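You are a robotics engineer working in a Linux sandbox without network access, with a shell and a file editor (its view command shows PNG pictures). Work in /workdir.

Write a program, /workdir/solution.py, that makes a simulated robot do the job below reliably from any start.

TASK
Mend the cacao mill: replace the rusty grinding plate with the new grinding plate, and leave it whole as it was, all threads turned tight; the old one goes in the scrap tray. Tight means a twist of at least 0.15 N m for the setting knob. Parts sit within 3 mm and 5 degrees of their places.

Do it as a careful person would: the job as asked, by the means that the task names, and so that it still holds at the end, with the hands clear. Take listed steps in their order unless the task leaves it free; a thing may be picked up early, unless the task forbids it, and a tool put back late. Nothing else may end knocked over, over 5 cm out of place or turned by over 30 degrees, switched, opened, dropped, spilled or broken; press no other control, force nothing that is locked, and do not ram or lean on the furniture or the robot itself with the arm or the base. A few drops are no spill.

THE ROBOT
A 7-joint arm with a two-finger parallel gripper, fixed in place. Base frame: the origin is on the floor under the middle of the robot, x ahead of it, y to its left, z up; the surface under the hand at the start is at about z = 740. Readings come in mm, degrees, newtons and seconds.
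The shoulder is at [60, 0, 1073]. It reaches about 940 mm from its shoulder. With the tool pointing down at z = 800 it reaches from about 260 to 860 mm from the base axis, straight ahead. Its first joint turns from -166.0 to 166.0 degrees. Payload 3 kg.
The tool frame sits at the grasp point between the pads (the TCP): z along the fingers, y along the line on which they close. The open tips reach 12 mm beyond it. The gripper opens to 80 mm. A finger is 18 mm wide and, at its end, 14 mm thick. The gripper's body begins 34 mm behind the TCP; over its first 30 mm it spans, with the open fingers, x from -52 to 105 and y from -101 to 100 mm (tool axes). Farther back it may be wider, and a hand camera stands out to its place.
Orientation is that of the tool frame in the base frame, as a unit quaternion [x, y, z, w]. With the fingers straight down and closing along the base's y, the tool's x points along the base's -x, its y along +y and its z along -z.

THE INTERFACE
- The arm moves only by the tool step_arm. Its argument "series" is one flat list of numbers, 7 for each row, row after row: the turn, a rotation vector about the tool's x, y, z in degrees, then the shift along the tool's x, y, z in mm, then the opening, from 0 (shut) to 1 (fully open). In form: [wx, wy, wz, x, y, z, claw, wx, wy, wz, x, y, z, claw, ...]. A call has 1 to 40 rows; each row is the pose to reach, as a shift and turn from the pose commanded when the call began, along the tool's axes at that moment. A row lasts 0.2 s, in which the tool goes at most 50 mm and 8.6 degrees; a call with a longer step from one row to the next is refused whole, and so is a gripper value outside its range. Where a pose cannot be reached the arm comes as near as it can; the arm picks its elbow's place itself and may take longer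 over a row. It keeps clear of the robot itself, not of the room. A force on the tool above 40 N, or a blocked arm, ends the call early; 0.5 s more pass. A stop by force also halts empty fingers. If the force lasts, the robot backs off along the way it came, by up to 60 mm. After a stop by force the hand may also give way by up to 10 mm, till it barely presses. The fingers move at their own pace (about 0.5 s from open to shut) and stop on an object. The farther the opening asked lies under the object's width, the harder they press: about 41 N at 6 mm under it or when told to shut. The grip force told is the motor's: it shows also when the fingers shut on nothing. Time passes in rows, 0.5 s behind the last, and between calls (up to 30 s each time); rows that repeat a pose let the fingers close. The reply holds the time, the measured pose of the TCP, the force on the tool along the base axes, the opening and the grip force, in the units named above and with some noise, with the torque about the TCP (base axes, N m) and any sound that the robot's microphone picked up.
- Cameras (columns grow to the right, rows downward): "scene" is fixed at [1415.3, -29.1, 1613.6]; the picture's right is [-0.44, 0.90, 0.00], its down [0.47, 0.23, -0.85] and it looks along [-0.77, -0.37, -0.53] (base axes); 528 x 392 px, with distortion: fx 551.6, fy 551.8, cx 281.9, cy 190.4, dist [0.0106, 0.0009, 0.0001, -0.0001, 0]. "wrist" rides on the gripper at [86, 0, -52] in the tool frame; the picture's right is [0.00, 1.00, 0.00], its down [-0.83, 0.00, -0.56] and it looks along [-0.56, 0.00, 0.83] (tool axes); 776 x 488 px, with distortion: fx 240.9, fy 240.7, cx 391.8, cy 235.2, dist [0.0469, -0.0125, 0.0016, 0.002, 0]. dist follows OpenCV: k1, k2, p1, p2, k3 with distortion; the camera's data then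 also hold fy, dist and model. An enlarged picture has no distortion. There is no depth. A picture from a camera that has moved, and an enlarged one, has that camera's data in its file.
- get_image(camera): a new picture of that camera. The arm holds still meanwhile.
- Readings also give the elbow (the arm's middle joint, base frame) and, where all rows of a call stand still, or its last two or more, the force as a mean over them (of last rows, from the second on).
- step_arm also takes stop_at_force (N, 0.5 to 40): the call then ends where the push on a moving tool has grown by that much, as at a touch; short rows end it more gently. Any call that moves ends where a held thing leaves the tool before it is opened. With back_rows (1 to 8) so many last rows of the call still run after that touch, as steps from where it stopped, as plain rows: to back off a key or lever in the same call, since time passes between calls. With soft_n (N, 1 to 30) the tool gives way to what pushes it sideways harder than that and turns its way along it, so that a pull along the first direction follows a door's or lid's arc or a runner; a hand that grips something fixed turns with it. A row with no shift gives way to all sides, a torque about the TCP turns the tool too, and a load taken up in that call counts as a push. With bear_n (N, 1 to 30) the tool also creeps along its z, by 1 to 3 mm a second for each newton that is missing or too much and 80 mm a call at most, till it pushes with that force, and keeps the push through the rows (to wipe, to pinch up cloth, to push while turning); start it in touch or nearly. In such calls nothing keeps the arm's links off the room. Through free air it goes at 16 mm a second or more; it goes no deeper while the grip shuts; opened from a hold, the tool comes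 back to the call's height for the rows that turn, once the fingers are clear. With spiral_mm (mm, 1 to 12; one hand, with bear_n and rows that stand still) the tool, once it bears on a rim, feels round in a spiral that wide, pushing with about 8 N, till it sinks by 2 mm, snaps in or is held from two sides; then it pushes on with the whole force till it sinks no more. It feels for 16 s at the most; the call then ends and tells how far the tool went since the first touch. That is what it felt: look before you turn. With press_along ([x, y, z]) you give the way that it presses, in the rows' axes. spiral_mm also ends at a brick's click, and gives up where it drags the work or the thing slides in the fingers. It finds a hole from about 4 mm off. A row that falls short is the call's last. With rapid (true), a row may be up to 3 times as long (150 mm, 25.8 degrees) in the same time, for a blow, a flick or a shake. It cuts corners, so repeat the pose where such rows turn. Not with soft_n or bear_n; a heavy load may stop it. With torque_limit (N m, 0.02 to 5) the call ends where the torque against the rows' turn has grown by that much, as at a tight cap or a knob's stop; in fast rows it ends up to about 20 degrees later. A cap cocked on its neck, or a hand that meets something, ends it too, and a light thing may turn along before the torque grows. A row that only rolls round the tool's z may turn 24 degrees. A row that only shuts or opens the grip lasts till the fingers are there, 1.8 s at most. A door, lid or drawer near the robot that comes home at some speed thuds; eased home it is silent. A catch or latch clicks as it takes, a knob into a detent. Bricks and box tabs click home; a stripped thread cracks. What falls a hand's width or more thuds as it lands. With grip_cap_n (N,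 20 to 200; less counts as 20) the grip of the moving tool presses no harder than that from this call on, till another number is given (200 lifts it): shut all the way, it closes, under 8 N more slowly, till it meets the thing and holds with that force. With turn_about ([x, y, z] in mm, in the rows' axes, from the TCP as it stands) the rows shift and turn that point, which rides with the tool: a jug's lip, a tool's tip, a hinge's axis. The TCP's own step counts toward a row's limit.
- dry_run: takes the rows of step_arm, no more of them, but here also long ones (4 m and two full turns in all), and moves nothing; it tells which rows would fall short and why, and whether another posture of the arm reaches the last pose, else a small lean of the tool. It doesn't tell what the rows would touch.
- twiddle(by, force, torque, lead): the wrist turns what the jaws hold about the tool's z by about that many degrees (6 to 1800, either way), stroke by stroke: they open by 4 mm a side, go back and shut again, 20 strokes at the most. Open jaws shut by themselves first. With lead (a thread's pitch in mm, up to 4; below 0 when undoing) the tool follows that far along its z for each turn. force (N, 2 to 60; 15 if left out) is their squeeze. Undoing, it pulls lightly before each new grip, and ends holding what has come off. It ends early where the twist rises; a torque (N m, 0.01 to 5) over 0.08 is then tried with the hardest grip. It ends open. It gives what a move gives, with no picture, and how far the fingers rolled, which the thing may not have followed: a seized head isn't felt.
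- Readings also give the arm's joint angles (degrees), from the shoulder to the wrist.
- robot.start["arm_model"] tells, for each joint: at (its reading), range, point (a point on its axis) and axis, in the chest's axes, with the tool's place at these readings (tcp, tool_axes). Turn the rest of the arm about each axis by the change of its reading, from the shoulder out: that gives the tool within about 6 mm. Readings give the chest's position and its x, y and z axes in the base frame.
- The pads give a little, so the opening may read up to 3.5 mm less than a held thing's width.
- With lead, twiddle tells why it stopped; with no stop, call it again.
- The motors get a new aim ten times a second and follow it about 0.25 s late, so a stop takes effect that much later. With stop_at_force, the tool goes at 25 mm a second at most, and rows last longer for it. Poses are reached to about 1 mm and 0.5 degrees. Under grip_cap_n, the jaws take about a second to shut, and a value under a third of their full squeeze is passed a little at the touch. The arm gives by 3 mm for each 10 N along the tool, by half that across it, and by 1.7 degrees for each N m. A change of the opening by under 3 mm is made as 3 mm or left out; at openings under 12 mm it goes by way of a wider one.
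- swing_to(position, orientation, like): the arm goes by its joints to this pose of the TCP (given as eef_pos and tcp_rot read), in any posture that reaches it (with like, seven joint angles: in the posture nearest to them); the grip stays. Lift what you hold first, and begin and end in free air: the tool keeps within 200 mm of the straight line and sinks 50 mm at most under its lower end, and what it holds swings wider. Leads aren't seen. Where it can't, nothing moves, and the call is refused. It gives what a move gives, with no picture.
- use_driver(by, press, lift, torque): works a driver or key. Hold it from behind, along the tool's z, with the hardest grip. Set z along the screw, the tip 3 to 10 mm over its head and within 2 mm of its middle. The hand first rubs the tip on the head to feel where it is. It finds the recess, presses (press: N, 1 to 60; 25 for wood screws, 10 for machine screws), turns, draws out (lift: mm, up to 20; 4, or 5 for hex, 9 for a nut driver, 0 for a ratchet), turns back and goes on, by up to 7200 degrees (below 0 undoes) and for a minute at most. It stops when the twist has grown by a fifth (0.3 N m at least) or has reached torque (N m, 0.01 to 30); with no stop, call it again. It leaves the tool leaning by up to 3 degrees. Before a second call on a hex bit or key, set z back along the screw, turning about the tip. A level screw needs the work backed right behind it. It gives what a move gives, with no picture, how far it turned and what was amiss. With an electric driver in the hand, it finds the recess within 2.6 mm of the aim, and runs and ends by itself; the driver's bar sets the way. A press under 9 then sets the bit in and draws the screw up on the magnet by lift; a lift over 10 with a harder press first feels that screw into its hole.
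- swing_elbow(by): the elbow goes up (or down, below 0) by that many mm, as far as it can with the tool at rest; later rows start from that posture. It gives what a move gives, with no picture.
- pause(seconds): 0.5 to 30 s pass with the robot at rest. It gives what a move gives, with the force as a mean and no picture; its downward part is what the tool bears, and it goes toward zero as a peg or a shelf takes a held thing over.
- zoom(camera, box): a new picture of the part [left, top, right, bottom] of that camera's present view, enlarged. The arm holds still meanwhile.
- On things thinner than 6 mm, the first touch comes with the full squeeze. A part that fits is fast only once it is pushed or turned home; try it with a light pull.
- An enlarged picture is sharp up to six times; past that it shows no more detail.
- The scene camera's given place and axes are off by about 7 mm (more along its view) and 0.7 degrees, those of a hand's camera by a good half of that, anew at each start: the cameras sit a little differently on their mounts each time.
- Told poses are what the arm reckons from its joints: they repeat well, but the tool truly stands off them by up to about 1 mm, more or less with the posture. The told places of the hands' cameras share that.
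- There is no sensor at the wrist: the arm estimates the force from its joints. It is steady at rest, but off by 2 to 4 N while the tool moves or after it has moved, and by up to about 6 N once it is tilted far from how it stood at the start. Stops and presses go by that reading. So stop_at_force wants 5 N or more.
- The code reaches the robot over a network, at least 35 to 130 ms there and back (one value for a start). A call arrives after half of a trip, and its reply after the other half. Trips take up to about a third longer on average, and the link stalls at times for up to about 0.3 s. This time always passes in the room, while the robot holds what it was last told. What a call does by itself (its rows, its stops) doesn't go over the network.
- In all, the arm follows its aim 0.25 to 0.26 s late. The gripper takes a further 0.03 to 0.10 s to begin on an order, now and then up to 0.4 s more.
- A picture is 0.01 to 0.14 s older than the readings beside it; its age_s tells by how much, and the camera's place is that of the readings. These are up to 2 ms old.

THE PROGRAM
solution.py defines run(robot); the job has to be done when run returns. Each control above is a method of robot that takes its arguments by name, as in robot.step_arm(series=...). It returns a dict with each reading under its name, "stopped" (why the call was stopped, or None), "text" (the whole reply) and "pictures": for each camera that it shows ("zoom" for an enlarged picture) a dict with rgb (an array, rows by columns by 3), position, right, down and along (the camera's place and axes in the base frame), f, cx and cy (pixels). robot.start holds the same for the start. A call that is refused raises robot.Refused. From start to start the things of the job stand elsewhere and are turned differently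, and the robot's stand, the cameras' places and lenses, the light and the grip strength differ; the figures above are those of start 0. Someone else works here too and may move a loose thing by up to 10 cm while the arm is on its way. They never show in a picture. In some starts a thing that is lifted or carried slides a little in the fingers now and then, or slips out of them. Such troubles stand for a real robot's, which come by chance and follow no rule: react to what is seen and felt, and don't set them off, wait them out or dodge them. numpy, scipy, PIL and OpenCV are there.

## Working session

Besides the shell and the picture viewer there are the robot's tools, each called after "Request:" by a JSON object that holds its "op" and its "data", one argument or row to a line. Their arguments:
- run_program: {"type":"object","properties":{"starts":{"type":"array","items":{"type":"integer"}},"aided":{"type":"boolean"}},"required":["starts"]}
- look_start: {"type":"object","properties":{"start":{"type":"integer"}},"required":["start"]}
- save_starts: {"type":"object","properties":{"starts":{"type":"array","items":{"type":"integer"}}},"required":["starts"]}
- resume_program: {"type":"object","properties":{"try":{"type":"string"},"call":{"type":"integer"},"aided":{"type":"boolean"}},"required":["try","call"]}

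Start 0 reads:
t: 0.0
eef_pos: [274.0, -435.8, 1128.9]
tcp_rot: [0.0, 1.0, 0.0, 0.001]
ft_force: [0.0, 0.1, -0.1]
wrist_torque: [0.0, 0.0, 0.0]
opening: 80.0
finger_force: 0.1
joint angles: [-61.0, -12.9, -2.7, 124.4, -0.6, 68.5, -63.4]
elbow: [61.1, -9.9, 1398.9]
chest position: [0.1, -0.1, 1073.0]
chest axes: [[1.0, 0.0004, 0.0], [-0.0004, 1.0, 0.0], [0.0, 0.0, 1.0]]
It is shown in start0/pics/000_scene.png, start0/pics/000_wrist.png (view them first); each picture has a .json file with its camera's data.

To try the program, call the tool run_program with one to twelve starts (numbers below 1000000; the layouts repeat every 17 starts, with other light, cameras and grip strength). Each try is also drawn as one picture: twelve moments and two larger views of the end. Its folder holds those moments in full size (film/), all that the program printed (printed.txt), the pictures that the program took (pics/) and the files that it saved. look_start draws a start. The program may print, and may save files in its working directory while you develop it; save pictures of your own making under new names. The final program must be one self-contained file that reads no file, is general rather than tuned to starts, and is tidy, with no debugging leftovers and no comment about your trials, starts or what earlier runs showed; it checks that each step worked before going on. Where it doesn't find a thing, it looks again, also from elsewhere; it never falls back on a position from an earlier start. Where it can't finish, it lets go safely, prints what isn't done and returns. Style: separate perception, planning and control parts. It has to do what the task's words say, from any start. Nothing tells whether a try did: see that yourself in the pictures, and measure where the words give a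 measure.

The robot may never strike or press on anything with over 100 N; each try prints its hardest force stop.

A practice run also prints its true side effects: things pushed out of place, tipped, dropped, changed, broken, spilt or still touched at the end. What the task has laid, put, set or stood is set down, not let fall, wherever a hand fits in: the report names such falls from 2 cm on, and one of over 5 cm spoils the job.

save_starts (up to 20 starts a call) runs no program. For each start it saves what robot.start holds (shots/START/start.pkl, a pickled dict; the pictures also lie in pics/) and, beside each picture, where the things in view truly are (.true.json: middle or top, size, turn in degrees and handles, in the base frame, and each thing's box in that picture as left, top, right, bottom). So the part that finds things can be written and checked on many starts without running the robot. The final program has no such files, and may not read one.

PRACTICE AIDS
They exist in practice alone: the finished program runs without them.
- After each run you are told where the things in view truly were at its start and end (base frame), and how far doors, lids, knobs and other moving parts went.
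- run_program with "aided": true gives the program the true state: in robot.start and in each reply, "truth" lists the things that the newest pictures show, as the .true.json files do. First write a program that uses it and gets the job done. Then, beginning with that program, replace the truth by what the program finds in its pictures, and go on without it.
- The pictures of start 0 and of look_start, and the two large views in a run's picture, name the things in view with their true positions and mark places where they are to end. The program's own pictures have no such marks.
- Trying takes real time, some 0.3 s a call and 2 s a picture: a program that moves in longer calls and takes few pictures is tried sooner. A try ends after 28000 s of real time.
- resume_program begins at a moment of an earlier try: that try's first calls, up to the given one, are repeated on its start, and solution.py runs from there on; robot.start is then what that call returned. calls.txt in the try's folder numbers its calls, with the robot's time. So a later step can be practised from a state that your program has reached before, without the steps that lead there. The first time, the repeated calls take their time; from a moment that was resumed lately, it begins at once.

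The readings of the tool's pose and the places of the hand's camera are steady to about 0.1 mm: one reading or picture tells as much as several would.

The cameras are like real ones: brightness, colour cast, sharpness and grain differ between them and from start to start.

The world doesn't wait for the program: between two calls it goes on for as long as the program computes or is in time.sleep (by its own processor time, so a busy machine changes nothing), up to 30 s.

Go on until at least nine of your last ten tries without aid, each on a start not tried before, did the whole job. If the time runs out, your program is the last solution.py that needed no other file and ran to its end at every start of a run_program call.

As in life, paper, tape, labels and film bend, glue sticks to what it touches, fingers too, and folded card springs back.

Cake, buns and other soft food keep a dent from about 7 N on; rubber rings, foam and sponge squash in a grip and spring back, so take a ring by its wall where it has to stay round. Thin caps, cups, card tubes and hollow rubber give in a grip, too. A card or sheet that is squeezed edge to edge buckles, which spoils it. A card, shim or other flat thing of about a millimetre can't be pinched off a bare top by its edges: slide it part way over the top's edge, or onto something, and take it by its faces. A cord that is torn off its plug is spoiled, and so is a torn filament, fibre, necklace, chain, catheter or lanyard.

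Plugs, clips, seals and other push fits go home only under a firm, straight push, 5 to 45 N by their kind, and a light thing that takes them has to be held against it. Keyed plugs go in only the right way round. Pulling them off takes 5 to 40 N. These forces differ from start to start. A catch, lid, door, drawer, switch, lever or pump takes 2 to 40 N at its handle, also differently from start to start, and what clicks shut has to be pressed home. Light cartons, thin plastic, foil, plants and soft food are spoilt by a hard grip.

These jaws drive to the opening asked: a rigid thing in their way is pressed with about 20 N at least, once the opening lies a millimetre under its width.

```bash
cd /workdir; ls -laR . | head -50; cat start0/pics/*.json; nproc; python3 -V; pip list 2>/dev/null | head -50
```

```text
.:
total 16
drwxr-xr-x  4 agent agent 4096 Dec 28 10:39 .
drwxr-xr-x 22 root  root  4096 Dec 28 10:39 ..
drwxr-xr-x  2 agent agent 4096 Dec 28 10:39 pics
drwxr-xr-x  3 agent agent 4096 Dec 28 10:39 start0

./pics:
total 8
drwxr-xr-x 2 agent agent 4096 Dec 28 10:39 .
drwxr-xr-x 4 agent agent 4096 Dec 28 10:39 ..

./start0:
total 12
drwxr-xr-x 3 agent agent 4096 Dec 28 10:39 .
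drwxr-xr-x 4 agent agent 4096 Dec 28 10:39 ..
drwxr-xr-x 2 agent agent 4096 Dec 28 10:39 pics

./start0/pics:
total 824
drwxr-xr-x 2 agent agent   4096 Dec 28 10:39 .
drwxr-xr-x 3 agent agent   4096 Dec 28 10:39 ..
-rw-r--r-- 1 agent agent    274 Jan  1  1970 000_scene.json
-rw-r--r-- 1 agent agent 290989 Jan  1  1970 000_scene.png
-rw-r--r-- 1 agent agent    273 Jan  1  1970 000_wrist.json
-rw-r--r-- 1 agent agent 532196 Jan  1  1970 000_wrist.png
{"position": [1415.3, -29.1, 1613.6], "right": [-0.4351, 0.9004, 0.0], "down": [0.4749, 0.2295, -0.8496], "along": [-0.765, -0.3696, -0.5275], "f": 551.6, "cx": 281.9, "cy": 190.4, "fy": 551.8, "dist": [0.0106, 0.0009, 0.0001, -0.0001, 0], "model": "radial", "age_s": 0.044}{"position": [188.0, -436.6, 1180.8], "right": [-0.0003, 1.0, -0.0005], "down": [0.8273, 0.0005, 0.5618], "along": [0.5618, -0.0002, -0.8273], "f": 240.9, "cx": 391.8, "cy": 235.2, "fy": 240.7, "dist": [0.0469, -0.0125, 0.0016, 0.002, 0], "model": "radial", "age_s": 0.021}2
Python 3.13.15
```

View /workdir/start0/pics/000_scene.png

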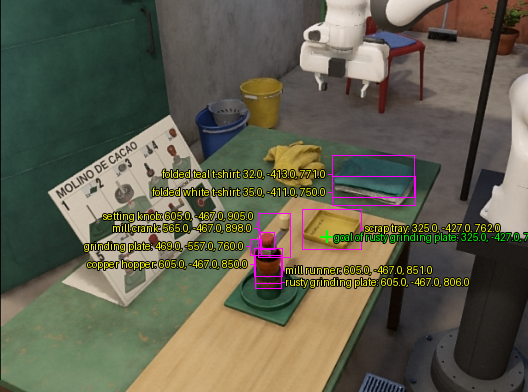

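View /workdir/start0/pics/000_wrist.png

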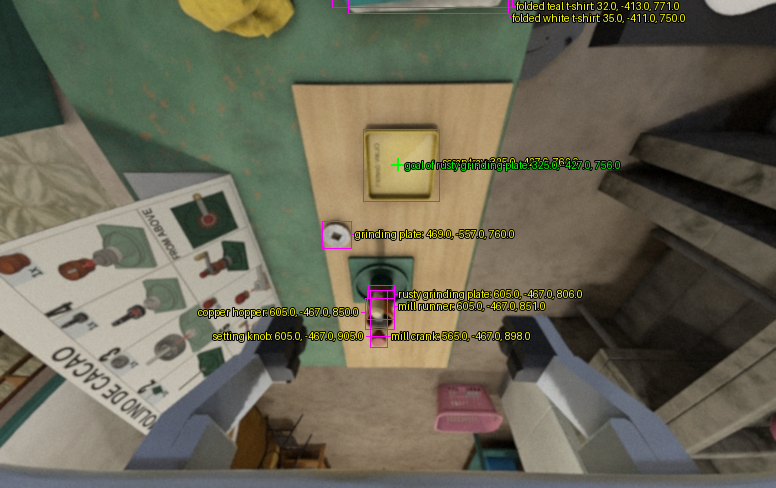

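Request:
{"op": "save_starts", "data": {
  "starts": [0,1,2,3,4,5,6,7,8,9,10,11,12,13,14,15,16]
}}

```text
shots/0: start.pkl, pics/000_scene.true.json, pics/000_wrist.true.json
shots/1: start.pkl, pics/000_scene.true.json, pics/000_wrist.true.json
shots/2: start.pkl, pics/000_scene.true.json, pics/000_wrist.true.json
shots/3: start.pkl, pics/000_scene.true.json, pics/000_wrist.true.json
shots/4: start.pkl, pics/000_scene.true.json, pics/000_wrist.true.json
shots/5: start.pkl, pics/000_scene.true.json, pics/000_wrist.true.json
shots/6: start.pkl, pics/000_scene.true.json, pics/000_wrist.true.json
shots/7: start.pkl, pics/000_scene.true.json, pics/000_wrist.true.json
shots/8: start.pkl, pics/000_scene.true.json, pics/000_wrist.true.json
shots/9: start.pkl, pics/000_scene.true.json, pics/000_wrist.true.json
shots/10: start.pkl, pics/000_scene.true.json, pics/000_wrist.true.json
shots/11: start.pkl, pics/000_scene.true.json, pics/000_wrist.true.json
shots/12: start.pkl, pics/000_scene.true.json, pics/000_wrist.true.json
shots/13: start.pkl, pics/000_scene.true.json, pics/000_wrist.true.json
shots/14: start.pkl, pics/000_scene.true.json, pics/000_wrist.true.json
shots/15: start.pkl, pics/000_scene.true.json, pics/000_wrist.true.json
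shots/16: start.pkl, pics/000_scene.true.json, pics/000_wrist.true.json
```

```bash
cd /workdir; ls shots/0 shots/0/pics; cat shots/0/pics/000_scene.true.json; echo; cat shots/0/pics/000_wrist.true.json; python3 -c "
import pickle
d=pickle.load(open('shots/0/start.pkl','rb'))
for k,v in d.items():
    if k!='pictures': print(k,':',v)
    else:
        for c,p in v.items(): print(c,{a:(b if a!='rgb' else b.shape) for a,b in p.items()})
"; python3 -c "import cv2,scipy,numpy,PIL;print(cv2.__version__,scipy.__version__,numpy.__version__,PIL.__version__)"; python3 -c "import matplotlib"
```

```text
shots/0:
pics
start.pkl

shots/0/pics:
000_scene.json
000_scene.png
000_scene.true.json
000_wrist.json
000_wrist.png
000_wrist.true.json
{"time_s": 0.0, "things": [{"name": "grinding plate", "centre": [469.0, -557.0, 760.0], "size": [56.0, 56.0, 16.0], "yaw": -30.0, "tilt": 0, "foot_top_z": [752.0, 768.0], "box": [250, 239, 261, 255]}, {"name": "mill runner", "centre": [605.0, -467.0, 851.0], "size": [56.0, 56.0, 75.0], "yaw": -180.0, "tilt": 0, "foot_top_z": [814.0, 889.0], "box": [255, 255, 281, 283]}, {"name": "copper hopper", "centre": [605.0, -467.0, 850.0], "size": [59.0, 56.0, 40.0], "yaw": -180.0, "tilt": 0, "foot_top_z": [830.0, 870.0], "box": [254, 248, 282, 276]}, {"name": "mill crank", "centre": [565.0, -467.0, 898.0], "size": [108.0, 30.0, 46.0], "yaw": -180.0, "tilt": 2, "foot_top_z": [874.0, 923.0], "box": [258, 213, 290, 257]}, {"name": "setting knob", "centre": [605.0, -467.0, 905.0], "size": [29.0, 29.0, 24.0], "yaw": -180.0, "tilt": 0, "foot_top_z": [893.0, 917.0], "box": [260, 232, 274, 249]}, {"name": "rusty grinding plate", "centre": [605.0, -467.0, 806.0], "size": [56.0, 56.0, 16.0], "yaw": -180.0, "tilt": 0, "foot_top_z": [798.0, 814.0], "box": [255, 276,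 281, 288]}, {"name": "scrap", "top": [325.0, -427.0, 756.0], "size": [114.0, 114.0], "yaw": -180.0}, {"name": "scrap tray", "centre": [325.0, -427.0, 762.0], "size": [120.0, 120.0, 20.0], "yaw": -180.0, "tilt": 0, "foot_top_z": [752.0, 772.0], "box": [302, 209, 361, 249]}, {"name": "folded teal t-shirt", "centre": [32.0, -413.0, 771.0], "size": [189.0, 229.0, 21.0], "yaw": -179.0, "tilt": 0, "foot_top_z": [761.0, 782.0], "box": [332, 155, 414, 197]}, {"name": "folded white t-shirt", "centre": [35.0, -411.0, 750.0], "size": [189.0, 229.0, 21.0], "yaw": 179.0, "tilt": 0, "foot_top_z": [738.0, 762.0], "box": [332, 176, 415, 205]}]}
{"time_s": 0.0, "things": [{"name": "grinding plate", "centre": [469.0, -557.0, 760.0], "size": [56.0, 56.0, 16.0], "yaw": -30.0, "tilt": 0, "foot_top_z": [752.0, 768.0], "box": [322, 221, 351, 248]}, {"name": "mill runner", "centre": [605.0, -467.0, 851.0], "size": [56.0, 56.0, 75.0], "yaw": -180.0, "tilt": 0, "foot_top_z": [814.0, 889.0], "box": [367, 290, 394, 319]}, {"name": "copper hopper", "centre": [605.0, -467.0, 850.0], "size": [59.0, 56.0, 40.0], "yaw": -180.0, "tilt": 0, "foot_top_z": [830.0, 870.0], "box": [365, 298, 394, 329]}, {"name": "mill crank", "centre": [565.0, -467.0, 898.0], "size": [108.0, 30.0, 46.0], "yaw": -180.0, "tilt": 2, "foot_top_z": [874.0, 923.0], "box": [370, 290, 387, 336]}, {"name": "setting knob", "centre": [605.0, -467.0, 905.0], "size": [29.0, 29.0, 24.0], "yaw": -180.0, "tilt": 0, "foot_top_z": [893.0, 917.0], "box": [370, 327, 387, 347]}, {"name": "rusty grinding plate", "centre": [605.0, -467.0, 806.0], "size": [56.0, 56.0, 16.0], "yaw": -180.0, "tilt": 0, "foot_top_z": [798.0, 814.0], "box": [368, 285, 394, 298]}, {"name": "scrap", "top": [325.0, -427.0, 756.0], "size": [114.0, 114.0], "yaw": -180.0}, {"name":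 "scrap tray", "centre": [325.0, -427.0, 762.0], "size": [120.0, 120.0, 20.0], "yaw": -180.0, "tilt": 0, "foot_top_z": [752.0, 772.0], "box": [363, 129, 439, 201]}, {"name": "folded teal t-shirt", "centre": [32.0, -413.0, 771.0], "size": [189.0, 229.0, 21.0], "yaw": -179.0, "tilt": 0, "foot_top_z": [761.0, 782.0], "box": [332, -28, 512, 7]}, {"name": "folded white t-shirt", "centre": [35.0, -411.0, 750.0], "size": [189.0, 229.0, 21.0], "yaw": 179.0, "tilt": 0, "foot_top_z": [738.0, 762.0], "box": [348, -15, 508, 13]}]}stopped : None
text : t: 0.0
eef_pos: [274.0, -435.8, 1128.9]
tcp_rot: [0.0, 1.0, 0.0, 0.001]
ft_force: [0.0, 0.1, -0.1]
wrist_torque: [0.0, 0.0, 0.0]
opening: 80.0
finger_force: 0.1
joint angles: [-61.0, -12.9, -2.7, 124.4, -0.6, 68.5, -63.4]
elbow: [61.1, -9.9, 1398.9]
chest position: [0.1, -0.1, 1073.0]
chest axes: [[1.0, 0.0004, 0.0], [-0.0004, 1.0, 0.0], [0.0, 0.0, 1.0]]
t : 0.0
eef_pos : [274.0, -435.8, 1128.9]
tcp_rot : [0.0, 1.0, 0.0, 0.001]
ft_force : [0.0, 0.1, -0.1]
wrist_torque : [0.0, 0.0, 0.0]
opening : 80.0
finger_force : 0.1
joint angles : [-61.0, -12.9, -2.7, 124.4, -0.6, 68.5, -63.4]
elbow : [61.1, -9.9, 1398.9]
chest position : [0.1, -0.1, 1073.0]
chest axes : [[1.0, 0.0004, 0.0], [-0.0004, 1.0, 0.0], [0.0, 0.0, 1.0]]
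scene {'position': array([1415.3,  -29.1, 1613.6]), 'right': array([-0.4351,  0.9004,  0.    ]), 'down': array([ 0.4749,  0.2295, -0.8496]), 'along': array([-0.765 , -0.3696, -0.5275]), 'f': 551.6, 'cx': 281.9, 'cy': 190.4, 'fy': 551.8, 'dist': array([ 0.0106,  0.0009,  0.0001, -0.0001,  0.    ]), 'model': 'radial', 'age_s': 0.044, 'rgb': (392, 528, 3)}
wrist {'position': array([ 188. , -436.6, 1180.8]), 'right': array([-3.e-04,  1.e+00, -5.e-04]), 'down': array([8.273e-01, 5.000e-04, 5.618e-01]), 'along': array([ 5.618e-01, -2.000e-04, -8.273e-01]), 'f': 240.9, 'cx': 391.8, 'cy': 235.2, 'fy': 240.7, 'dist': array([ 0.0469, -0.0125,  0.0016,  0.002 ,  0.    ]), 'model': 'radial', 'age_s': 0.021, 'rgb': (488, 776, 3)}
arm_model : {'at': [-61.0, -12.91, -2.67, 124.36, -0.59, 68.47, -63.35], 'range': [[-164.0, 164.0], [-99.0, 99.0], [-164.0, 164.0], [6.0, 174.0], [-164.0, 164.0], [-33.0, 179.0], [-209.0, 119.0]], 'point': [[60.0, 0.0, 0.0], [60.0, 0.0, 0.0], [25.8, 61.7, 308.0], [61.4, -10.4, 326.4], [234.3, -357.2, 262.7], [234.3, -357.2, 262.7], [273.9, -436.0, 155.8]], 'axis': [[0.0, 0.0, 1.0], [0.8746, 0.4849, 0.0], [-0.1083, 0.1954, 0.9747], [0.8956, 0.4447, 0.0104], [0.4172, -0.8319, -0.3659], [0.894, 0.4481, 0.0008], [0.0012, -0.0007, -1.0]], 'slides': [False, False, False, False, False, False, False], 'tcp': [274.0, -436.0, 55.8], 'tool_axes': [[-1.0, 0.0005, -0.0012], [0.0005, 1.0, -0.0007], [0.0012, -0.0007, -1.0]]}
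4.12.0 1.16.1 2.3.5 12.3.0Traceback (most recent call last):
  File "<string>", line 1, in <module>
    import matplotlib
ModuleNotFoundError: No module named 'matplotlib'
```

```bash
cd /workdir; python3 -c "
import pickle,json
for s in range(17):
    d=pickle.load(open(f'shots/{s}/start.pkl','rb'))
    print('==',s,d['eef_pos'],d['tcp_rot'],d['joint angles'],d['chest position'],d['pictures']['scene']['position'],d['pictures']['scene']['rgb'].shape,d['pictures']['wrist']['rgb'].shape,d['pictures']['wrist']['f'])
    T={}
    for c in ('scene','wrist'):
        for t in json.load(open(f'shots/{s}/pics/000_{c}.true.json'))['things']: T[t['name']]=t
    for n,t in T.items():
        print('   ',n,t.get('centre',t.get('top')),t['size'],t['yaw'],t.get('foot_top_z'))
"
python3 -c "
from PIL import Image
for c,(w,h) in (('scene',(528,392)),('wrist',(776,488))):
    for k in range(3):
        M=Image.new('RGB',(w*3 if c=='scene' else w*2,h*2 if c=='scene' else h*3))
        for i in range(6):
            s=k*6+i
            if s>16: break
            im=Image.open(f'/workdir/shots/{s}/pics/000_{c}.png')
            M.paste(im,((i%3)*w,(i//3)*h) if c=='scene' else ((i%2)*w,(i//2)*h))
        M.save(f'/tmp/m_{c}{k}.png')
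"
```

```text
== 0 [274.0, -435.8, 1128.9] [0.0, 1.0, 0.0, 0.001] [-61.0, -12.9, -2.7, 124.4, -0.6, 68.5, -63.4] [0.1, -0.1, 1073.0] [1415.3  -29.1 1613.6] (392, 528, 3) (488, 776, 3) 240.9
    grinding plate [469.0, -557.0, 760.0] [56.0, 56.0, 16.0] -30.0 [752.0, 768.0]
    mill runner [605.0, -467.0, 851.0] [56.0, 56.0, 75.0] -180.0 [814.0, 889.0]
    copper hopper [605.0, -467.0, 850.0] [59.0, 56.0, 40.0] -180.0 [830.0, 870.0]
    mill crank [565.0, -467.0, 898.0] [108.0, 30.0, 46.0] -180.0 [874.0, 923.0]
    setting knob [605.0, -467.0, 905.0] [29.0, 29.0, 24.0] -180.0 [893.0, 917.0]
    rusty grinding plate [605.0, -467.0, 806.0] [56.0, 56.0, 16.0] -180.0 [798.0, 814.0]
    scrap [325.0, -427.0, 756.0] [114.0, 114.0] -180.0 None
    scrap tray [325.0, -427.0, 762.0] [120.0, 120.0, 20.0] -180.0 [752.0, 772.0]
    folded teal t-shirt [32.0, -413.0, 771.0] [189.0, 229.0, 21.0] -179.0 [761.0, 782.0]
    folded white t-shirt [35.0, -411.0, 750.0] [189.0, 229.0, 21.0] 179.0 [738.0, 762.0]
== 1 [488.9, 201.6, 1174.0] [0.0, 1.0, 0.0, 0.0] [24.2, -15.8, 0.9, 120.6, 0.2, 75.2, 25.0] [0.1, -0.1, 1073.0] [1461.9 1109.4 2069.3] (392, 528, 3) (488, 776, 3) 240.9
    grinding plate [638.0, 185.0, 755.0] [56.0, 56.0, 16.0] -44.0 [737.0, 773.0]
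    mill runner [783.0, 95.0, 851.0] [56.0, 56.0, 75.0] 90.0 [814.0, 889.0]
    copper hopper [783.0, 95.0, 850.0] [59.0, 56.0, 40.0] 90.0 [830.0, 870.0]
    mill crank [783.0, 135.0, 898.0] [108.0, 30.0, 46.0] 90.0 [874.0, 923.0]
    setting knob [783.0, 95.0, 905.0] [29.0, 29.0, 24.0] 90.0 [893.0, 917.0]
    rusty grinding plate [783.0, 95.0, 806.0] [56.0, 56.0, 16.0] 90.0 [798.0, 814.0]
    scrap [823.0, 375.0, 756.0] [114.0, 114.0] 90.0 None
    leaflet [469.0, 210.0, 873.0] [420.0, 193.0, 265.0] 91.0 [740.0, 1005.0]
== 2 [443.0, -145.9, 1135.5] [0.0, 1.0, 0.0, 0.0] [-19.4, -26.6, -1.3, 136.0, -0.6, 70.7, -20.4] [0.1, -0.0, 1072.9] [-149.8  277.4 1409.5] (392, 528, 3) (488, 776, 3) 240.9
    grinding plate [706.0, 236.0, 760.0] [56.0, 56.0, 16.0] -25.0 [752.0, 768.0]
    mill runner [645.0, 369.0, 851.0] [56.0, 56.0, 75.0] -45.0 [814.0, 889.0]
    copper hopper [645.0, 369.0, 850.0] [59.0, 56.0, 40.0] -45.0 [830.0, 870.0]
    mill crank [673.0, 341.0, 898.0] [108.0, 30.0, 46.0] -45.0 [874.0, 923.0]
    setting knob [645.0, 369.0, 905.0] [29.0, 29.0, 24.0] -45.0 [893.0, 917.0]
    rusty grinding plate [645.0, 369.0, 806.0] [56.0, 56.0, 16.0] -45.0 [798.0, 814.0]
    scrap [815.0, 143.0, 756.0] [114.0, 114.0] -45.0 None
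== 3 [357.3, -205.6, 1198.5] [0.0, 1.0, 0.0, 0.0] [-26.8, -36.1, -5.9, 133.9, -3.5, 82.0, -31.2] [-0.1, -0.0, 1073.1] [ 855.4  882.  1781.8] (392, 528, 3) (488, 776, 3) 240.9
    grinding plate [693.0, 25.0, 760.0] [56.0, 56.0, 16.0] 136.0 [752.0, 768.0]
    mill runner [793.0, 133.0, 851.0] [56.0, 56.0, 75.0] -135.0 [814.0, 889.0]
    copper hopper [793.0, 133.0, 850.0] [59.0, 56.0, 40.0] -135.0 [830.0, 870.0]
    mill crank [765.0, 105.0, 898.0] [108.0, 30.0, 46.0] -135.0 [874.0, 923.0]
    setting knob [793.0, 133.0, 905.0] [29.0, 29.0, 24.0] -135.0 [893.0, 917.0]
    rusty grinding plate [793.0, 133.0, 806.0] [56.0, 56.0, 16.0] -135.0 [798.0, 814.0]
    scrap [567.0, -37.0, 756.0] [114.0, 114.0] -135.0 None
    folded teal t-shirt [350.0, -234.0, 771.0] [189.0, 229.0, 21.0] -134.0 [761.0, 782.0]
    folded white t-shirt [351.0, -230.0, 750.0] [189.0, 229.0, 21.0] -136.0 [738.0, 762.0]
== 4 [482.6, 280.7, 1124.3] [0.0, 1.0, 0.0, 0.0] [32.6, -9.0, 0.9, 120.9, 0.1, 68.1, 33.4] [0.1, -0.1, 1073.1] [ 826.3  754.1 1525.5] (392, 528, 3) (488, 776, 3) 240.9
    grinding plate [668.0, 47.0, 760.0] [56.0, 56.0, 16.0] 168.0 [752.0, 768.0]
    mill runner [793.0, 133.0, 851.0] [56.0, 56.0, 75.0] -135.0 [814.0, 889.0]
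    copper hopper [793.0, 133.0, 850.0] [59.0, 56.0, 40.0] -135.0 [830.0, 870.0]
    mill crank [765.0, 105.0, 898.0] [108.0, 30.0, 46.0] -135.0 [874.0, 923.0]
    setting knob [793.0, 133.0, 905.0] [29.0, 29.0, 24.0] -135.0 [893.0, 917.0]
    rusty grinding plate [793.0, 133.0, 806.0] [56.0, 56.0, 16.0] -135.0 [798.0, 814.0]
    scrap [726.0, -101.0, 756.0] [114.0, 114.0] 172.0 None
== 5 [218.3, 459.2, 1109.6] [0.0, 1.0, 0.0, 0.0] [70.8, -12.2, 0.2, 126.5, 0.0, 65.7, 71.0] [-0.1, 0.1, 1072.9] [ 112.9 1046.9 1509.8] (392, 528, 3) (488, 776, 3) 240.9
    grinding plate [650.0, 492.0, 758.0] [56.0, 56.0, 16.0] 13.0 [738.0, 777.0]
    mill runner [517.0, 655.0, 851.0] [56.0, 56.0, 75.0] -90.0 [814.0, 889.0]
    copper hopper [517.0, 655.0, 850.0] [59.0, 56.0, 40.0] -90.0 [830.0, 870.0]
    mill crank [517.0, 615.0, 898.0] [108.0, 30.0, 46.0] -90.0 [874.0, 923.0]
    setting knob [517.0, 655.0, 905.0] [29.0, 29.0, 24.0] -90.0 [893.0, 917.0]
    rusty grinding plate [517.0, 655.0, 806.0] [56.0, 56.0, 16.0] -90.0 [798.0, 814.0]
    scrap [477.0, 375.0, 756.0] [114.0, 114.0] -90.0 None
    scrap tray [477.0, 375.0, 762.0] [120.0, 120.0, 20.0] -90.0 [752.0, 772.0]
== 6 [373.8, 1.1, 1143.7] [-0.001, 1.0, 0.0, -0.001] [5.3, -45.4, -4.0, 147.8, -2.9, 77.6, 3.1] [-0.1, 0.0, 1073.1] [1859.2  226.8 1992.2] (392, 528, 3) (488, 776, 3) 240.9
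    grinding plate [462.0, 527.0, 760.0] [56.0, 56.0, 16.0] -168.0 [752.0, 768.0]
    mill runner [699.0, 409.0, 851.0] [56.0, 56.0, 75.0] 135.0 [814.0, 889.0]
    copper hopper [699.0, 409.0, 850.0] [59.0, 56.0, 40.0] 135.0 [830.0, 870.0]
    mill crank [670.0, 437.0, 898.0] [108.0, 30.0, 46.0] 135.0 [874.0, 923.0]
    setting knob [699.0, 409.0, 905.0] [29.0, 29.0, 24.0] 135.0 [893.0, 917.0]
    rusty grinding plate [699.0, 409.0, 806.0] [56.0, 56.0, 16.0] 135.0 [798.0, 814.0]
    scrap [529.0, 635.0, 756.0] [114.0, 114.0] 135.0 None
    leaflet [479.0, 147.0, 873.0] [420.0, 193.0, 265.0] 143.0 [740.0, 1005.0]
== 7 [372.4, 43.7, 1151.1] [0.0, 1.0, 0.0, 0.0] [10.4, -45.1, -1.8, 146.7, -1.4, 78.4, 9.3] [0.0, -0.0, 1073.1] [-464.9  733.8 1589.8] (392, 528, 3) (488, 776, 3) 240.9
    grinding plate [737.0, 449.0, 760.0] [56.0, 56.0, 16.0] -161.0 [752.0, 768.0]
    mill runner [503.0, 581.0, 851.0] [56.0, 56.0, 75.0] -45.0 [814.0, 889.0]
    copper hopper [503.0, 581.0, 850.0] [59.0, 56.0, 40.0] -45.0 [830.0, 870.0]
    mill crank [532.0, 553.0, 898.0] [108.0, 30.0, 46.0] -45.0 [874.0, 923.0]
    setting knob [503.0, 581.0, 905.0] [29.0, 29.0, 24.0] -45.0 [893.0, 917.0]
    rusty grinding plate [503.0, 581.0, 806.0] [56.0, 56.0, 16.0] -45.0 [798.0, 814.0]
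    scrap [673.0, 355.0, 756.0] [114.0, 114.0] -45.0 None
== 8 [390.4, 249.4, 1109.6] [0.0, 1.0, -0.001, -0.001] [36.4, -25.0, 0.6, 138.5, 0.3, 66.6, 36.8] [0.0, -0.1, 1073.1] [-308.2  622.2 1673. ] (392, 528, 3) (488, 776, 3) 240.9
    grinding plate [370.0, 575.0, 760.0] [56.0, 56.0, 16.0] 169.0 [752.0, 768.0]
    mill runner [150.0, 652.0, 851.0] [56.0, 56.0, 75.0] -45.0 [814.0, 889.0]
    copper hopper [150.0, 652.0, 850.0] [59.0, 56.0, 40.0] -45.0 [830.0, 870.0]
    mill crank [178.0, 624.0, 898.0] [108.0, 30.0, 46.0] -45.0 [874.0, 923.0]
    setting knob [150.0, 652.0, 905.0] [29.0, 29.0, 24.0] -45.0 [893.0, 917.0]
    rusty grinding plate [150.0, 652.0, 806.0] [56.0, 56.0, 16.0] -45.0 [798.0, 814.0]
    scrap [320.0, 426.0, 756.0] [114.0, 114.0] -45.0 None
    folded teal t-shirt [517.0, 209.0, 771.0] [189.0, 229.0, 21.0] -44.0 [761.0, 782.0]
    folded white t-shirt [513.0, 210.0, 750.0] [189.0, 229.0, 21.0] -46.0 [738.0, 762.0]
    scrap tray [320.0, 426.0, 762.0] [120.0, 120.0, 20.0] -45.0 [752.0, 772.0]
== 9 [419.0, -148.7, 1185.6] [0.0, 1.0, 0.0, 0.0] [-18.7, -31.1, -3.0, 132.2, -1.5, 78.8, -21.0] [-0.0, 0.0, 1072.9] [ 914.5 1132.3 1593.4] (392, 528, 3) (488, 776, 3) 240.9
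    grinding plate [687.0, -93.0, 760.0] [56.0, 56.0, 16.0] 46.0 [752.0, 768.0]
    mill runner [793.0, 133.0, 851.0] [56.0, 56.0, 75.0] -135.0 [814.0, 889.0]
    copper hopper [793.0, 133.0, 850.0] [59.0, 56.0, 40.0] -135.0 [830.0, 870.0]
    mill crank [765.0, 105.0, 898.0] [108.0, 30.0, 46.0] -135.0 [874.0, 923.0]
    setting knob [793.0, 133.0, 905.0] [29.0, 29.0, 24.0] -135.0 [893.0, 917.0]
    rusty grinding plate [793.0, 133.0, 806.0] [56.0, 56.0, 16.0] -135.0 [798.0, 814.0]
    scrap [567.0, -37.0, 756.0] [114.0, 114.0] -135.0 None
    folded teal t-shirt [350.0, -234.0, 771.0] [189.0, 229.0, 21.0] -134.0 [761.0, 782.0]
    folded white t-shirt [351.0, -230.0, 750.0] [189.0, 229.0, 21.0] -136.0 [738.0, 762.0]
== 10 [410.4, 123.3, 1139.9] [0.001, 1.0, 0.0, 0.0] [17.1, -33.9, 1.9, 141.0, 1.2, 72.9, 18.4] [-0.2, 0.1, 1073.2] [  76.2 1000.  1625.6] (392, 528, 3) (488, 776, 3) 240.9
    grinding plate [650.0, 174.0, 760.0] [56.0, 56.0, 16.0] 161.0 [752.0, 768.0]
    mill runner [717.0, 305.0, 851.0] [56.0, 56.0, 75.0] -90.0 [814.0, 889.0]
    copper hopper [717.0, 305.0, 850.0] [59.0, 56.0, 40.0] -90.0 [830.0, 870.0]
    mill crank [717.0, 265.0, 898.0] [108.0, 30.0, 46.0] -90.0 [874.0, 923.0]
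    setting knob [717.0, 305.0, 905.0] [29.0, 29.0, 24.0] -90.0 [893.0, 917.0]
    rusty grinding plate [717.0, 305.0, 806.0] [56.0, 56.0, 16.0] -90.0 [798.0, 814.0]
    scrap [764.0, 140.0, 756.0] [114.0, 114.0] 86.0 None
== 11 [226.1, -485.3, 1172.6] [-0.001, 1.0, 0.0, 0.0] [-69.5, -8.9, -1.5, 113.7, -0.2, 75.2, -71.0] [0.0, -0.0, 1073.2] [1445.7 -199.  1826.1] (392, 528, 3) (488, 776, 3) 240.9
    grinding plate [469.0, -568.0, 760.0] [56.0, 56.0, 16.0] -136.0 [752.0, 768.0]
    mill runner [705.0, -467.0, 851.0] [56.0, 56.0, 75.0] -180.0 [814.0, 889.0]
    copper hopper [705.0, -467.0, 850.0] [59.0, 56.0, 40.0] -180.0 [830.0, 870.0]
    mill crank [665.0, -467.0, 898.0] [108.0, 30.0, 46.0] -180.0 [874.0, 923.0]
    setting knob [705.0, -467.0, 905.0] [29.0, 29.0, 24.0] -180.0 [893.0, 917.0]
    rusty grinding plate [705.0, -467.0, 806.0] [56.0, 56.0, 16.0] -180.0 [798.0, 814.0]
    scrap [425.0, -427.0, 756.0] [114.0, 114.0] -180.0 None
    folded teal t-shirt [132.0, -413.0, 771.0] [189.0, 229.0, 21.0] -179.0 [761.0, 782.0]
    folded white t-shirt [135.0, -411.0, 750.0] [189.0, 229.0, 21.0] 179.0 [738.0, 762.0]Traceback (most recent call last):
  File "<string>", line 10, in <module>
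    print('   ',n,t.get('centre',t.get('top')),t['size'],t['yaw'],t.get('foot_top_z'))
                                               ~^^^^^^^^
KeyError: 'size'
```

View /tmp/m_scene0.png

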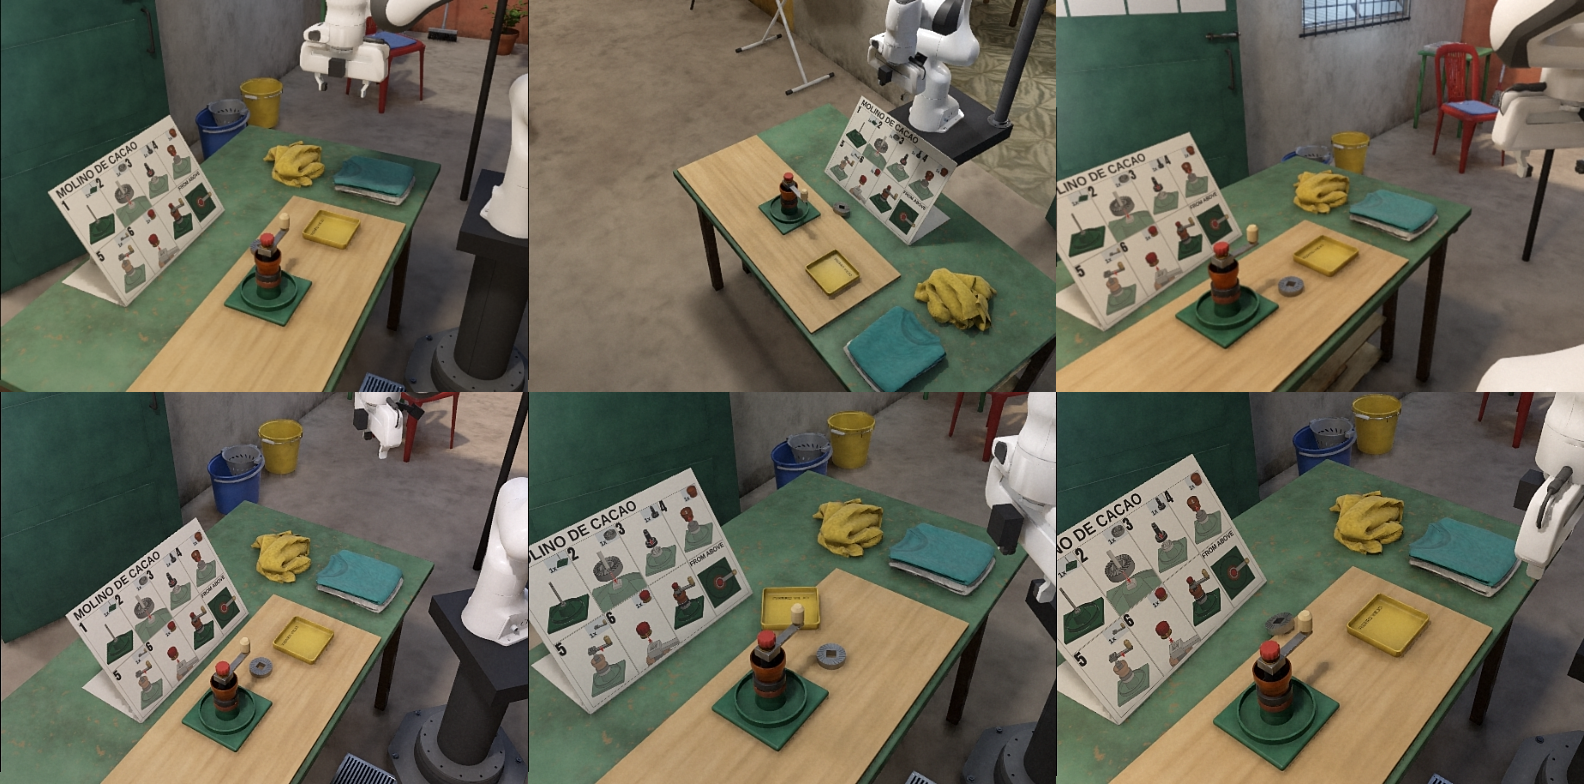

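View /tmp/m_wrist0.png

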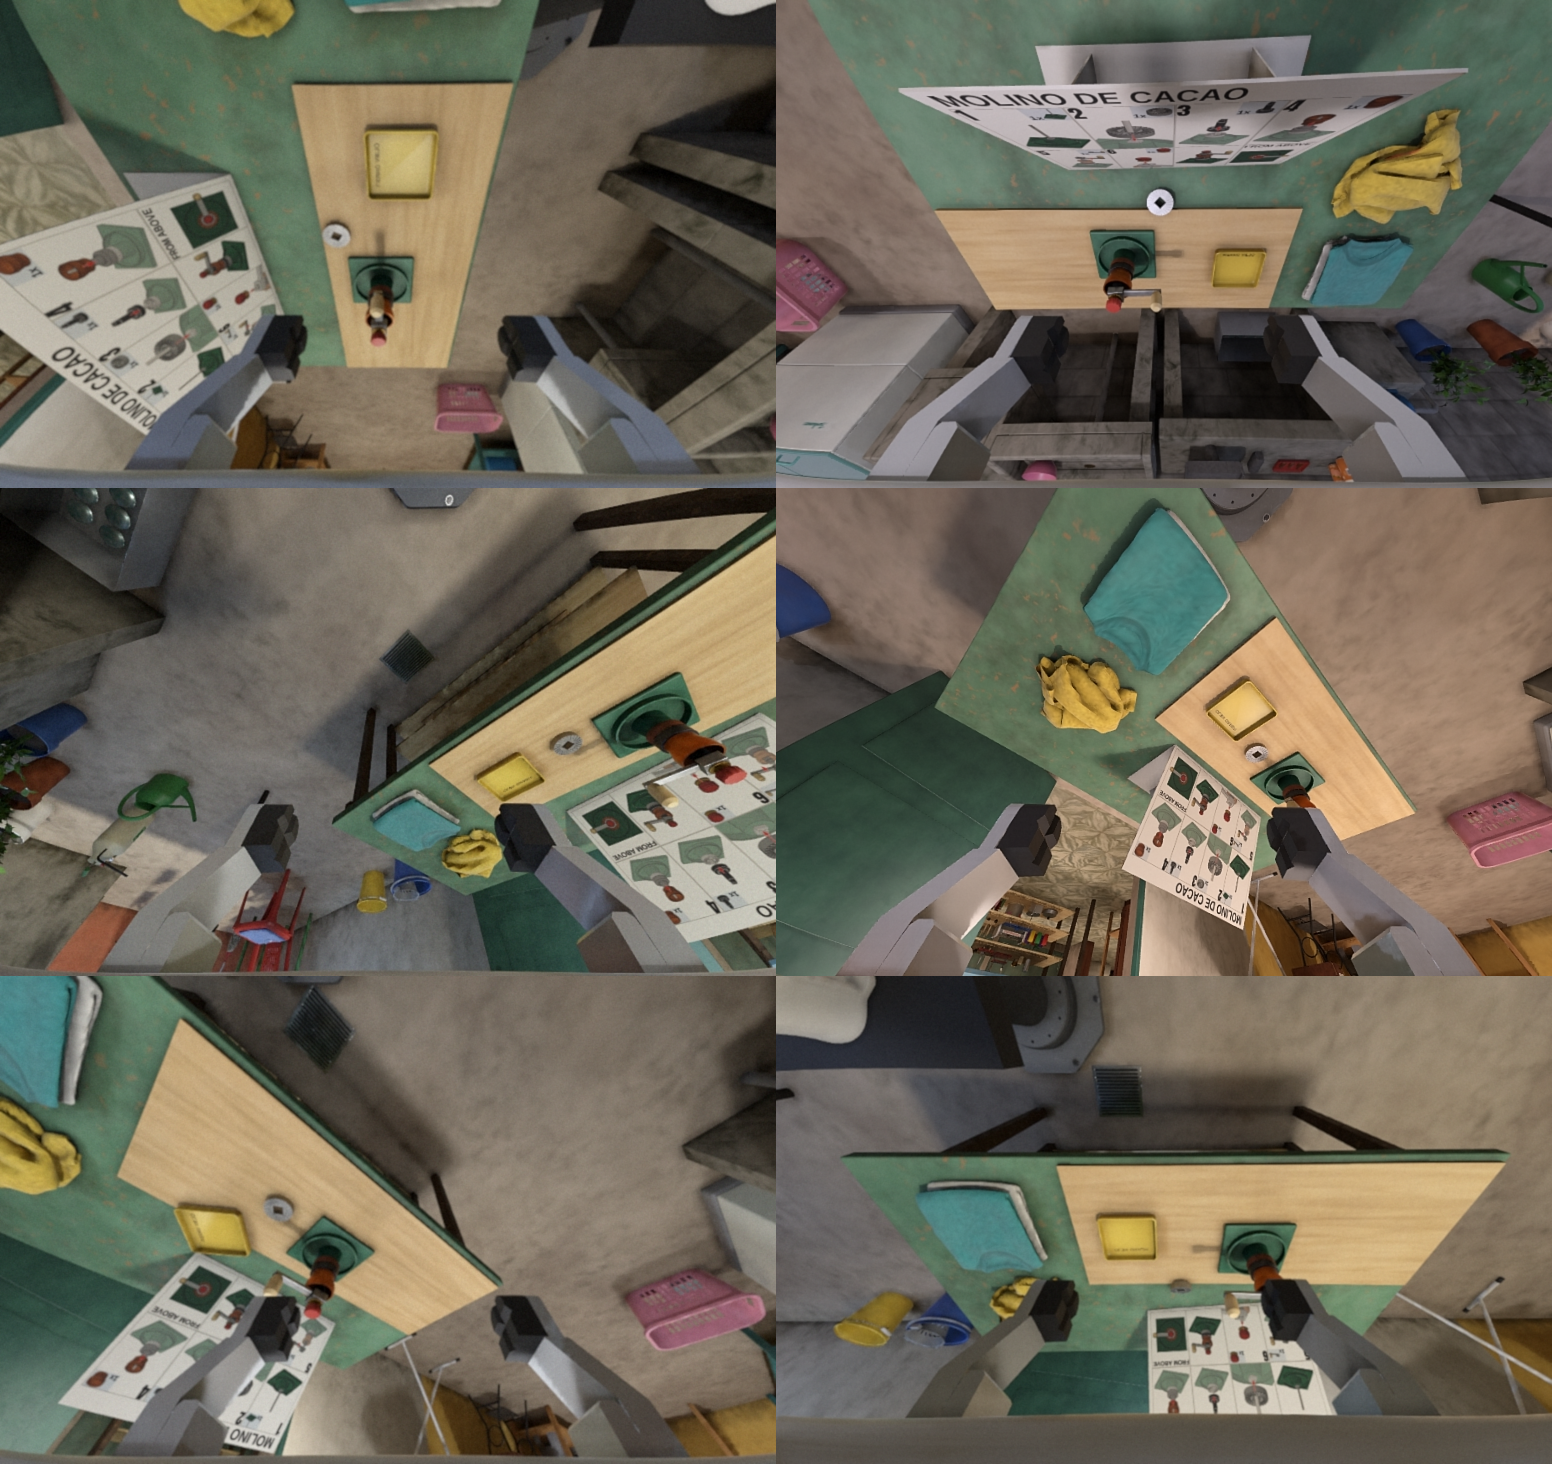

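```bash
cd /workdir; python3 -c "
import pickle,json,numpy as np
for s in range(17):
    d=pickle.load(open(f'shots/{s}/start.pkl','rb'))
    T={}
    for c in ('scene','wrist'):
        for t in json.load(open(f'shots/{s}/pics/000_{c}.true.json'))['things']: T[t['name']]=t
    m=T['mill runner']; c=np.array(m['centre'][:2]); a=np.radians(m['yaw']); R=np.array([[np.cos(a),np.sin(a)],[-np.sin(a),np.cos(a)]])
    print('==',s,'mill',c,round(np.hypot(*c)),m['yaw'],'robot in mill frame',(R@-c).round(), 'tcp',d['eef_pos'])
    for n,t in T.items():
        if n in ('mill runner','copper hopper','setting knob','rusty grinding plate','scrap tray','folded white t-shirt','folded teal t-shirt','mill crank'): continue
        p=t.get('centre',t.get('top'))
        if p is None or 'size' not in t: print('   ',t); continue
        print('   ',n,(R@(np.array(p[:2])-c)).round(),p[2],'r',round(np.hypot(*p[:2])),t['size'],(t['yaw']-m['yaw']+180)%360-180,t.get('tilt'),t.get('foot_top_z'))
"
```

```text
== 0 mill [ 605. -467.] 764 -180.0 robot in mill frame [ 605. -467.] tcp [274.0, -435.8, 1128.9]
    grinding plate [136.  90.] 760.0 r 728 [56.0, 56.0, 16.0] 150.0 0 [752.0, 768.0]
    scrap [280. -40.] 756.0 r 537 [114.0, 114.0] 0.0 None None
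== 1 mill [783.  95.] 789 90.0 robot in mill frame [-95. 783.] tcp [488.9, 201.6, 1174.0]
    grinding plate [ 90. 145.] 755.0 r 664 [56.0, 56.0, 16.0] -134.0 15 [737.0, 773.0]
    scrap [280. -40.] 756.0 r 904 [114.0, 114.0] 0.0 None None
    leaflet [115. 314.] 873.0 r 514 [420.0, 193.0, 265.0] 1.0 0 [740.0, 1005.0]
== 2 mill [645. 369.] 743 -45.0 robot in mill frame [-195. -717.] tcp [443.0, -145.9, 1135.5]
    grinding plate [137. -51.] 760.0 r 744 [56.0, 56.0, 16.0] 20.0 0 [752.0, 768.0]
    scrap [280. -40.] 756.0 r 827 [114.0, 114.0] 0.0 None None
== 3 mill [793. 133.] 804 -135.0 robot in mill frame [ 655. -467.] tcp [357.3, -205.6, 1198.5]
    grinding plate [147.   6.] 760.0 r 693 [56.0, 56.0, 16.0] -89.0 0 [752.0, 768.0]
    scrap [280. -40.] 756.0 r 568 [114.0, 114.0] 0.0 None None
== 4 mill [793. 133.] 804 -135.0 robot in mill frame [ 655. -467.] tcp [482.6, 280.7, 1124.3]
    grinding plate [149. -28.] 760.0 r 670 [56.0, 56.0, 16.0] -57.0 0 [752.0, 768.0]
    scrap [213. 118.] 756.0 r 733 [114.0, 114.0] -53.0 None None
== 5 mill [517. 655.] 834 -90.0 robot in mill frame [ 655. -517.] tcp [218.3, 459.2, 1109.6]
    grinding plate [163. 133.] 758.0 r 815 [56.0, 56.0, 16.0] 103.0 21 [738.0, 777.0]
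    scrap [280. -40.] 756.0 r 607 [114.0, 114.0] 0.0 None None
== 6 mill [699. 409.] 810 135.0 robot in mill frame [205. 783.] tcp [373.8, 1.1, 1143.7]
    grinding plate [251.  84.] 760.0 r 701 [56.0, 56.0, 16.0] 57.0 0 [752.0, 768.0]
    scrap [280. -40.] 756.0 r 826 [114.0, 114.0] 0.0 None None
    leaflet [-30. 341.] 873.0 r 501 [420.0, 193.0, 265.0] 8.0 0 [740.0, 1005.0]
== 7 mill [503. 581.] 768 -45.0 robot in mill frame [  55. -767.] tcp [372.4, 43.7, 1151.1]
    grinding plate [259.  72.] 760.0 r 863 [56.0, 56.0, 16.0] -116.0 0 [752.0, 768.0]
    scrap [280. -40.] 756.0 r 761 [114.0, 114.0] 0.0 None None
== 8 mill [150. 652.] 669 -45.0 robot in mill frame [ 355. -567.] tcp [390.4, 249.4, 1109.6]
    grinding plate [210. 101.] 760.0 r 684 [56.0, 56.0, 16.0] -146.0 0 [752.0, 768.0]
    scrap [280. -40.] 756.0 r 533 [114.0, 114.0] 0.0 None None
== 9 mill [793. 133.] 804 -135.0 robot in mill frame [ 655. -467.] tcp [419.0, -148.7, 1185.6]
    grinding plate [235.  85.] 760.0 r 693 [56.0, 56.0, 16.0] -179.0 0 [752.0, 768.0]
    scrap [280. -40.] 756.0 r 568 [114.0, 114.0] 0.0 None None
== 10 mill [717. 305.] 779 -90.0 robot in mill frame [ 305. -717.] tcp [410.4, 123.3, 1139.9]
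    grinding plate [131. -67.] 760.0 r 673 [56.0, 56.0, 16.0] -109.0 0 [752.0, 768.0]
    scrap [165.  47.] 756.0 r 777 [114.0, 114.0] 176.0 None None
== 11 mill [ 705. -467.] 846 -180.0 robot in mill frame [ 705. -467.] tcp [226.1, -485.3, 1172.6]
    grinding plate [236. 101.] 760.0 r 737 [56.0, 56.0, 16.0] 44.0 0 [752.0, 768.0]
    scrap [280. -40.] 756.0 r 602 [114.0, 114.0] 0.0 None None
    {'name': 'yellow t-shirt', 'centre': [149.0, -660.0, 768.0], 'corners': [[39.0, -644.0, 751.0], [101.0, -776.0, 747.0], [249.0, -664.0, 778.0], [227.0, -569.0, 753.0]], 'top_z': 813.0, 'own_corners': [[167.0, -597.0, 742.0], [80.0, -626.0, 742.0], [53.0, -656.0, 741.0], [232.0, -616.0, 741.0]], 'lies_open': 0.2, 'neck': [128.0, -760.0, 742.0], 'box': [192, -27, 344, 143]}
== 12 mill [  8. 723.] 723 -45.0 robot in mill frame [ 506. -517.] tcp [233.2, 418.9, 1190.1]
    grinding plate [157.  24.] 760.0 r 644 [56.0, 56.0, 16.0] 156.0 0 [752.0, 768.0]
    scrap [281. -40.] 756.0 r 527 [114.0, 114.0] 0.0 None None
== 13 mill [ 605. -467.] 764 -180.0 robot in mill frame [ 605. -467.] tcp [258.5, -453.7, 1165.5]
    grinding plate [167. -39.] 760.0 r 612 [56.0, 56.0, 16.0] 58.0 0 [752.0, 768.0]
    scrap [190. 113.] 756.0 r 713 [114.0, 114.0] 29.0 None None
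== 14 mill [758.  98.] 764 -135.0 robot in mill frame [ 605. -467.] tcp [418.6, 202.0, 1163.1]
    grinding plate [122. 134.] 757.0 r 770 [56.0, 56.0, 16.0] -175.0 21 [739.0, 776.0]
    scrap [280. -40.] 756.0 r 537 [114.0, 114.0] 0.0 None None
== 15 mill [ 705. -467.] 846 180.0 robot in mill frame [ 705. -467.] tcp [296.9, -351.5, 1191.0]
    grinding plate [135.  19.] 760.0 r 749 [56.0, 56.0, 16.0] -96.0 0 [752.0, 768.0]
    scrap [280. -40.] 756.0 r 602 [114.0, 114.0] 0.0 None None
== 16 mill [829.  98.] 835 -135.0 robot in mill frame [ 655. -517.] tcp [402.0, 79.5, 1154.4]
    grinding plate [154.  89.] 760.0 r 786 [56.0, 56.0, 16.0] -44.0 0 [752.0, 768.0]
    scrap [281. -40.] 756.0 r 606 [114.0, 114.0] 0.0 None None
```

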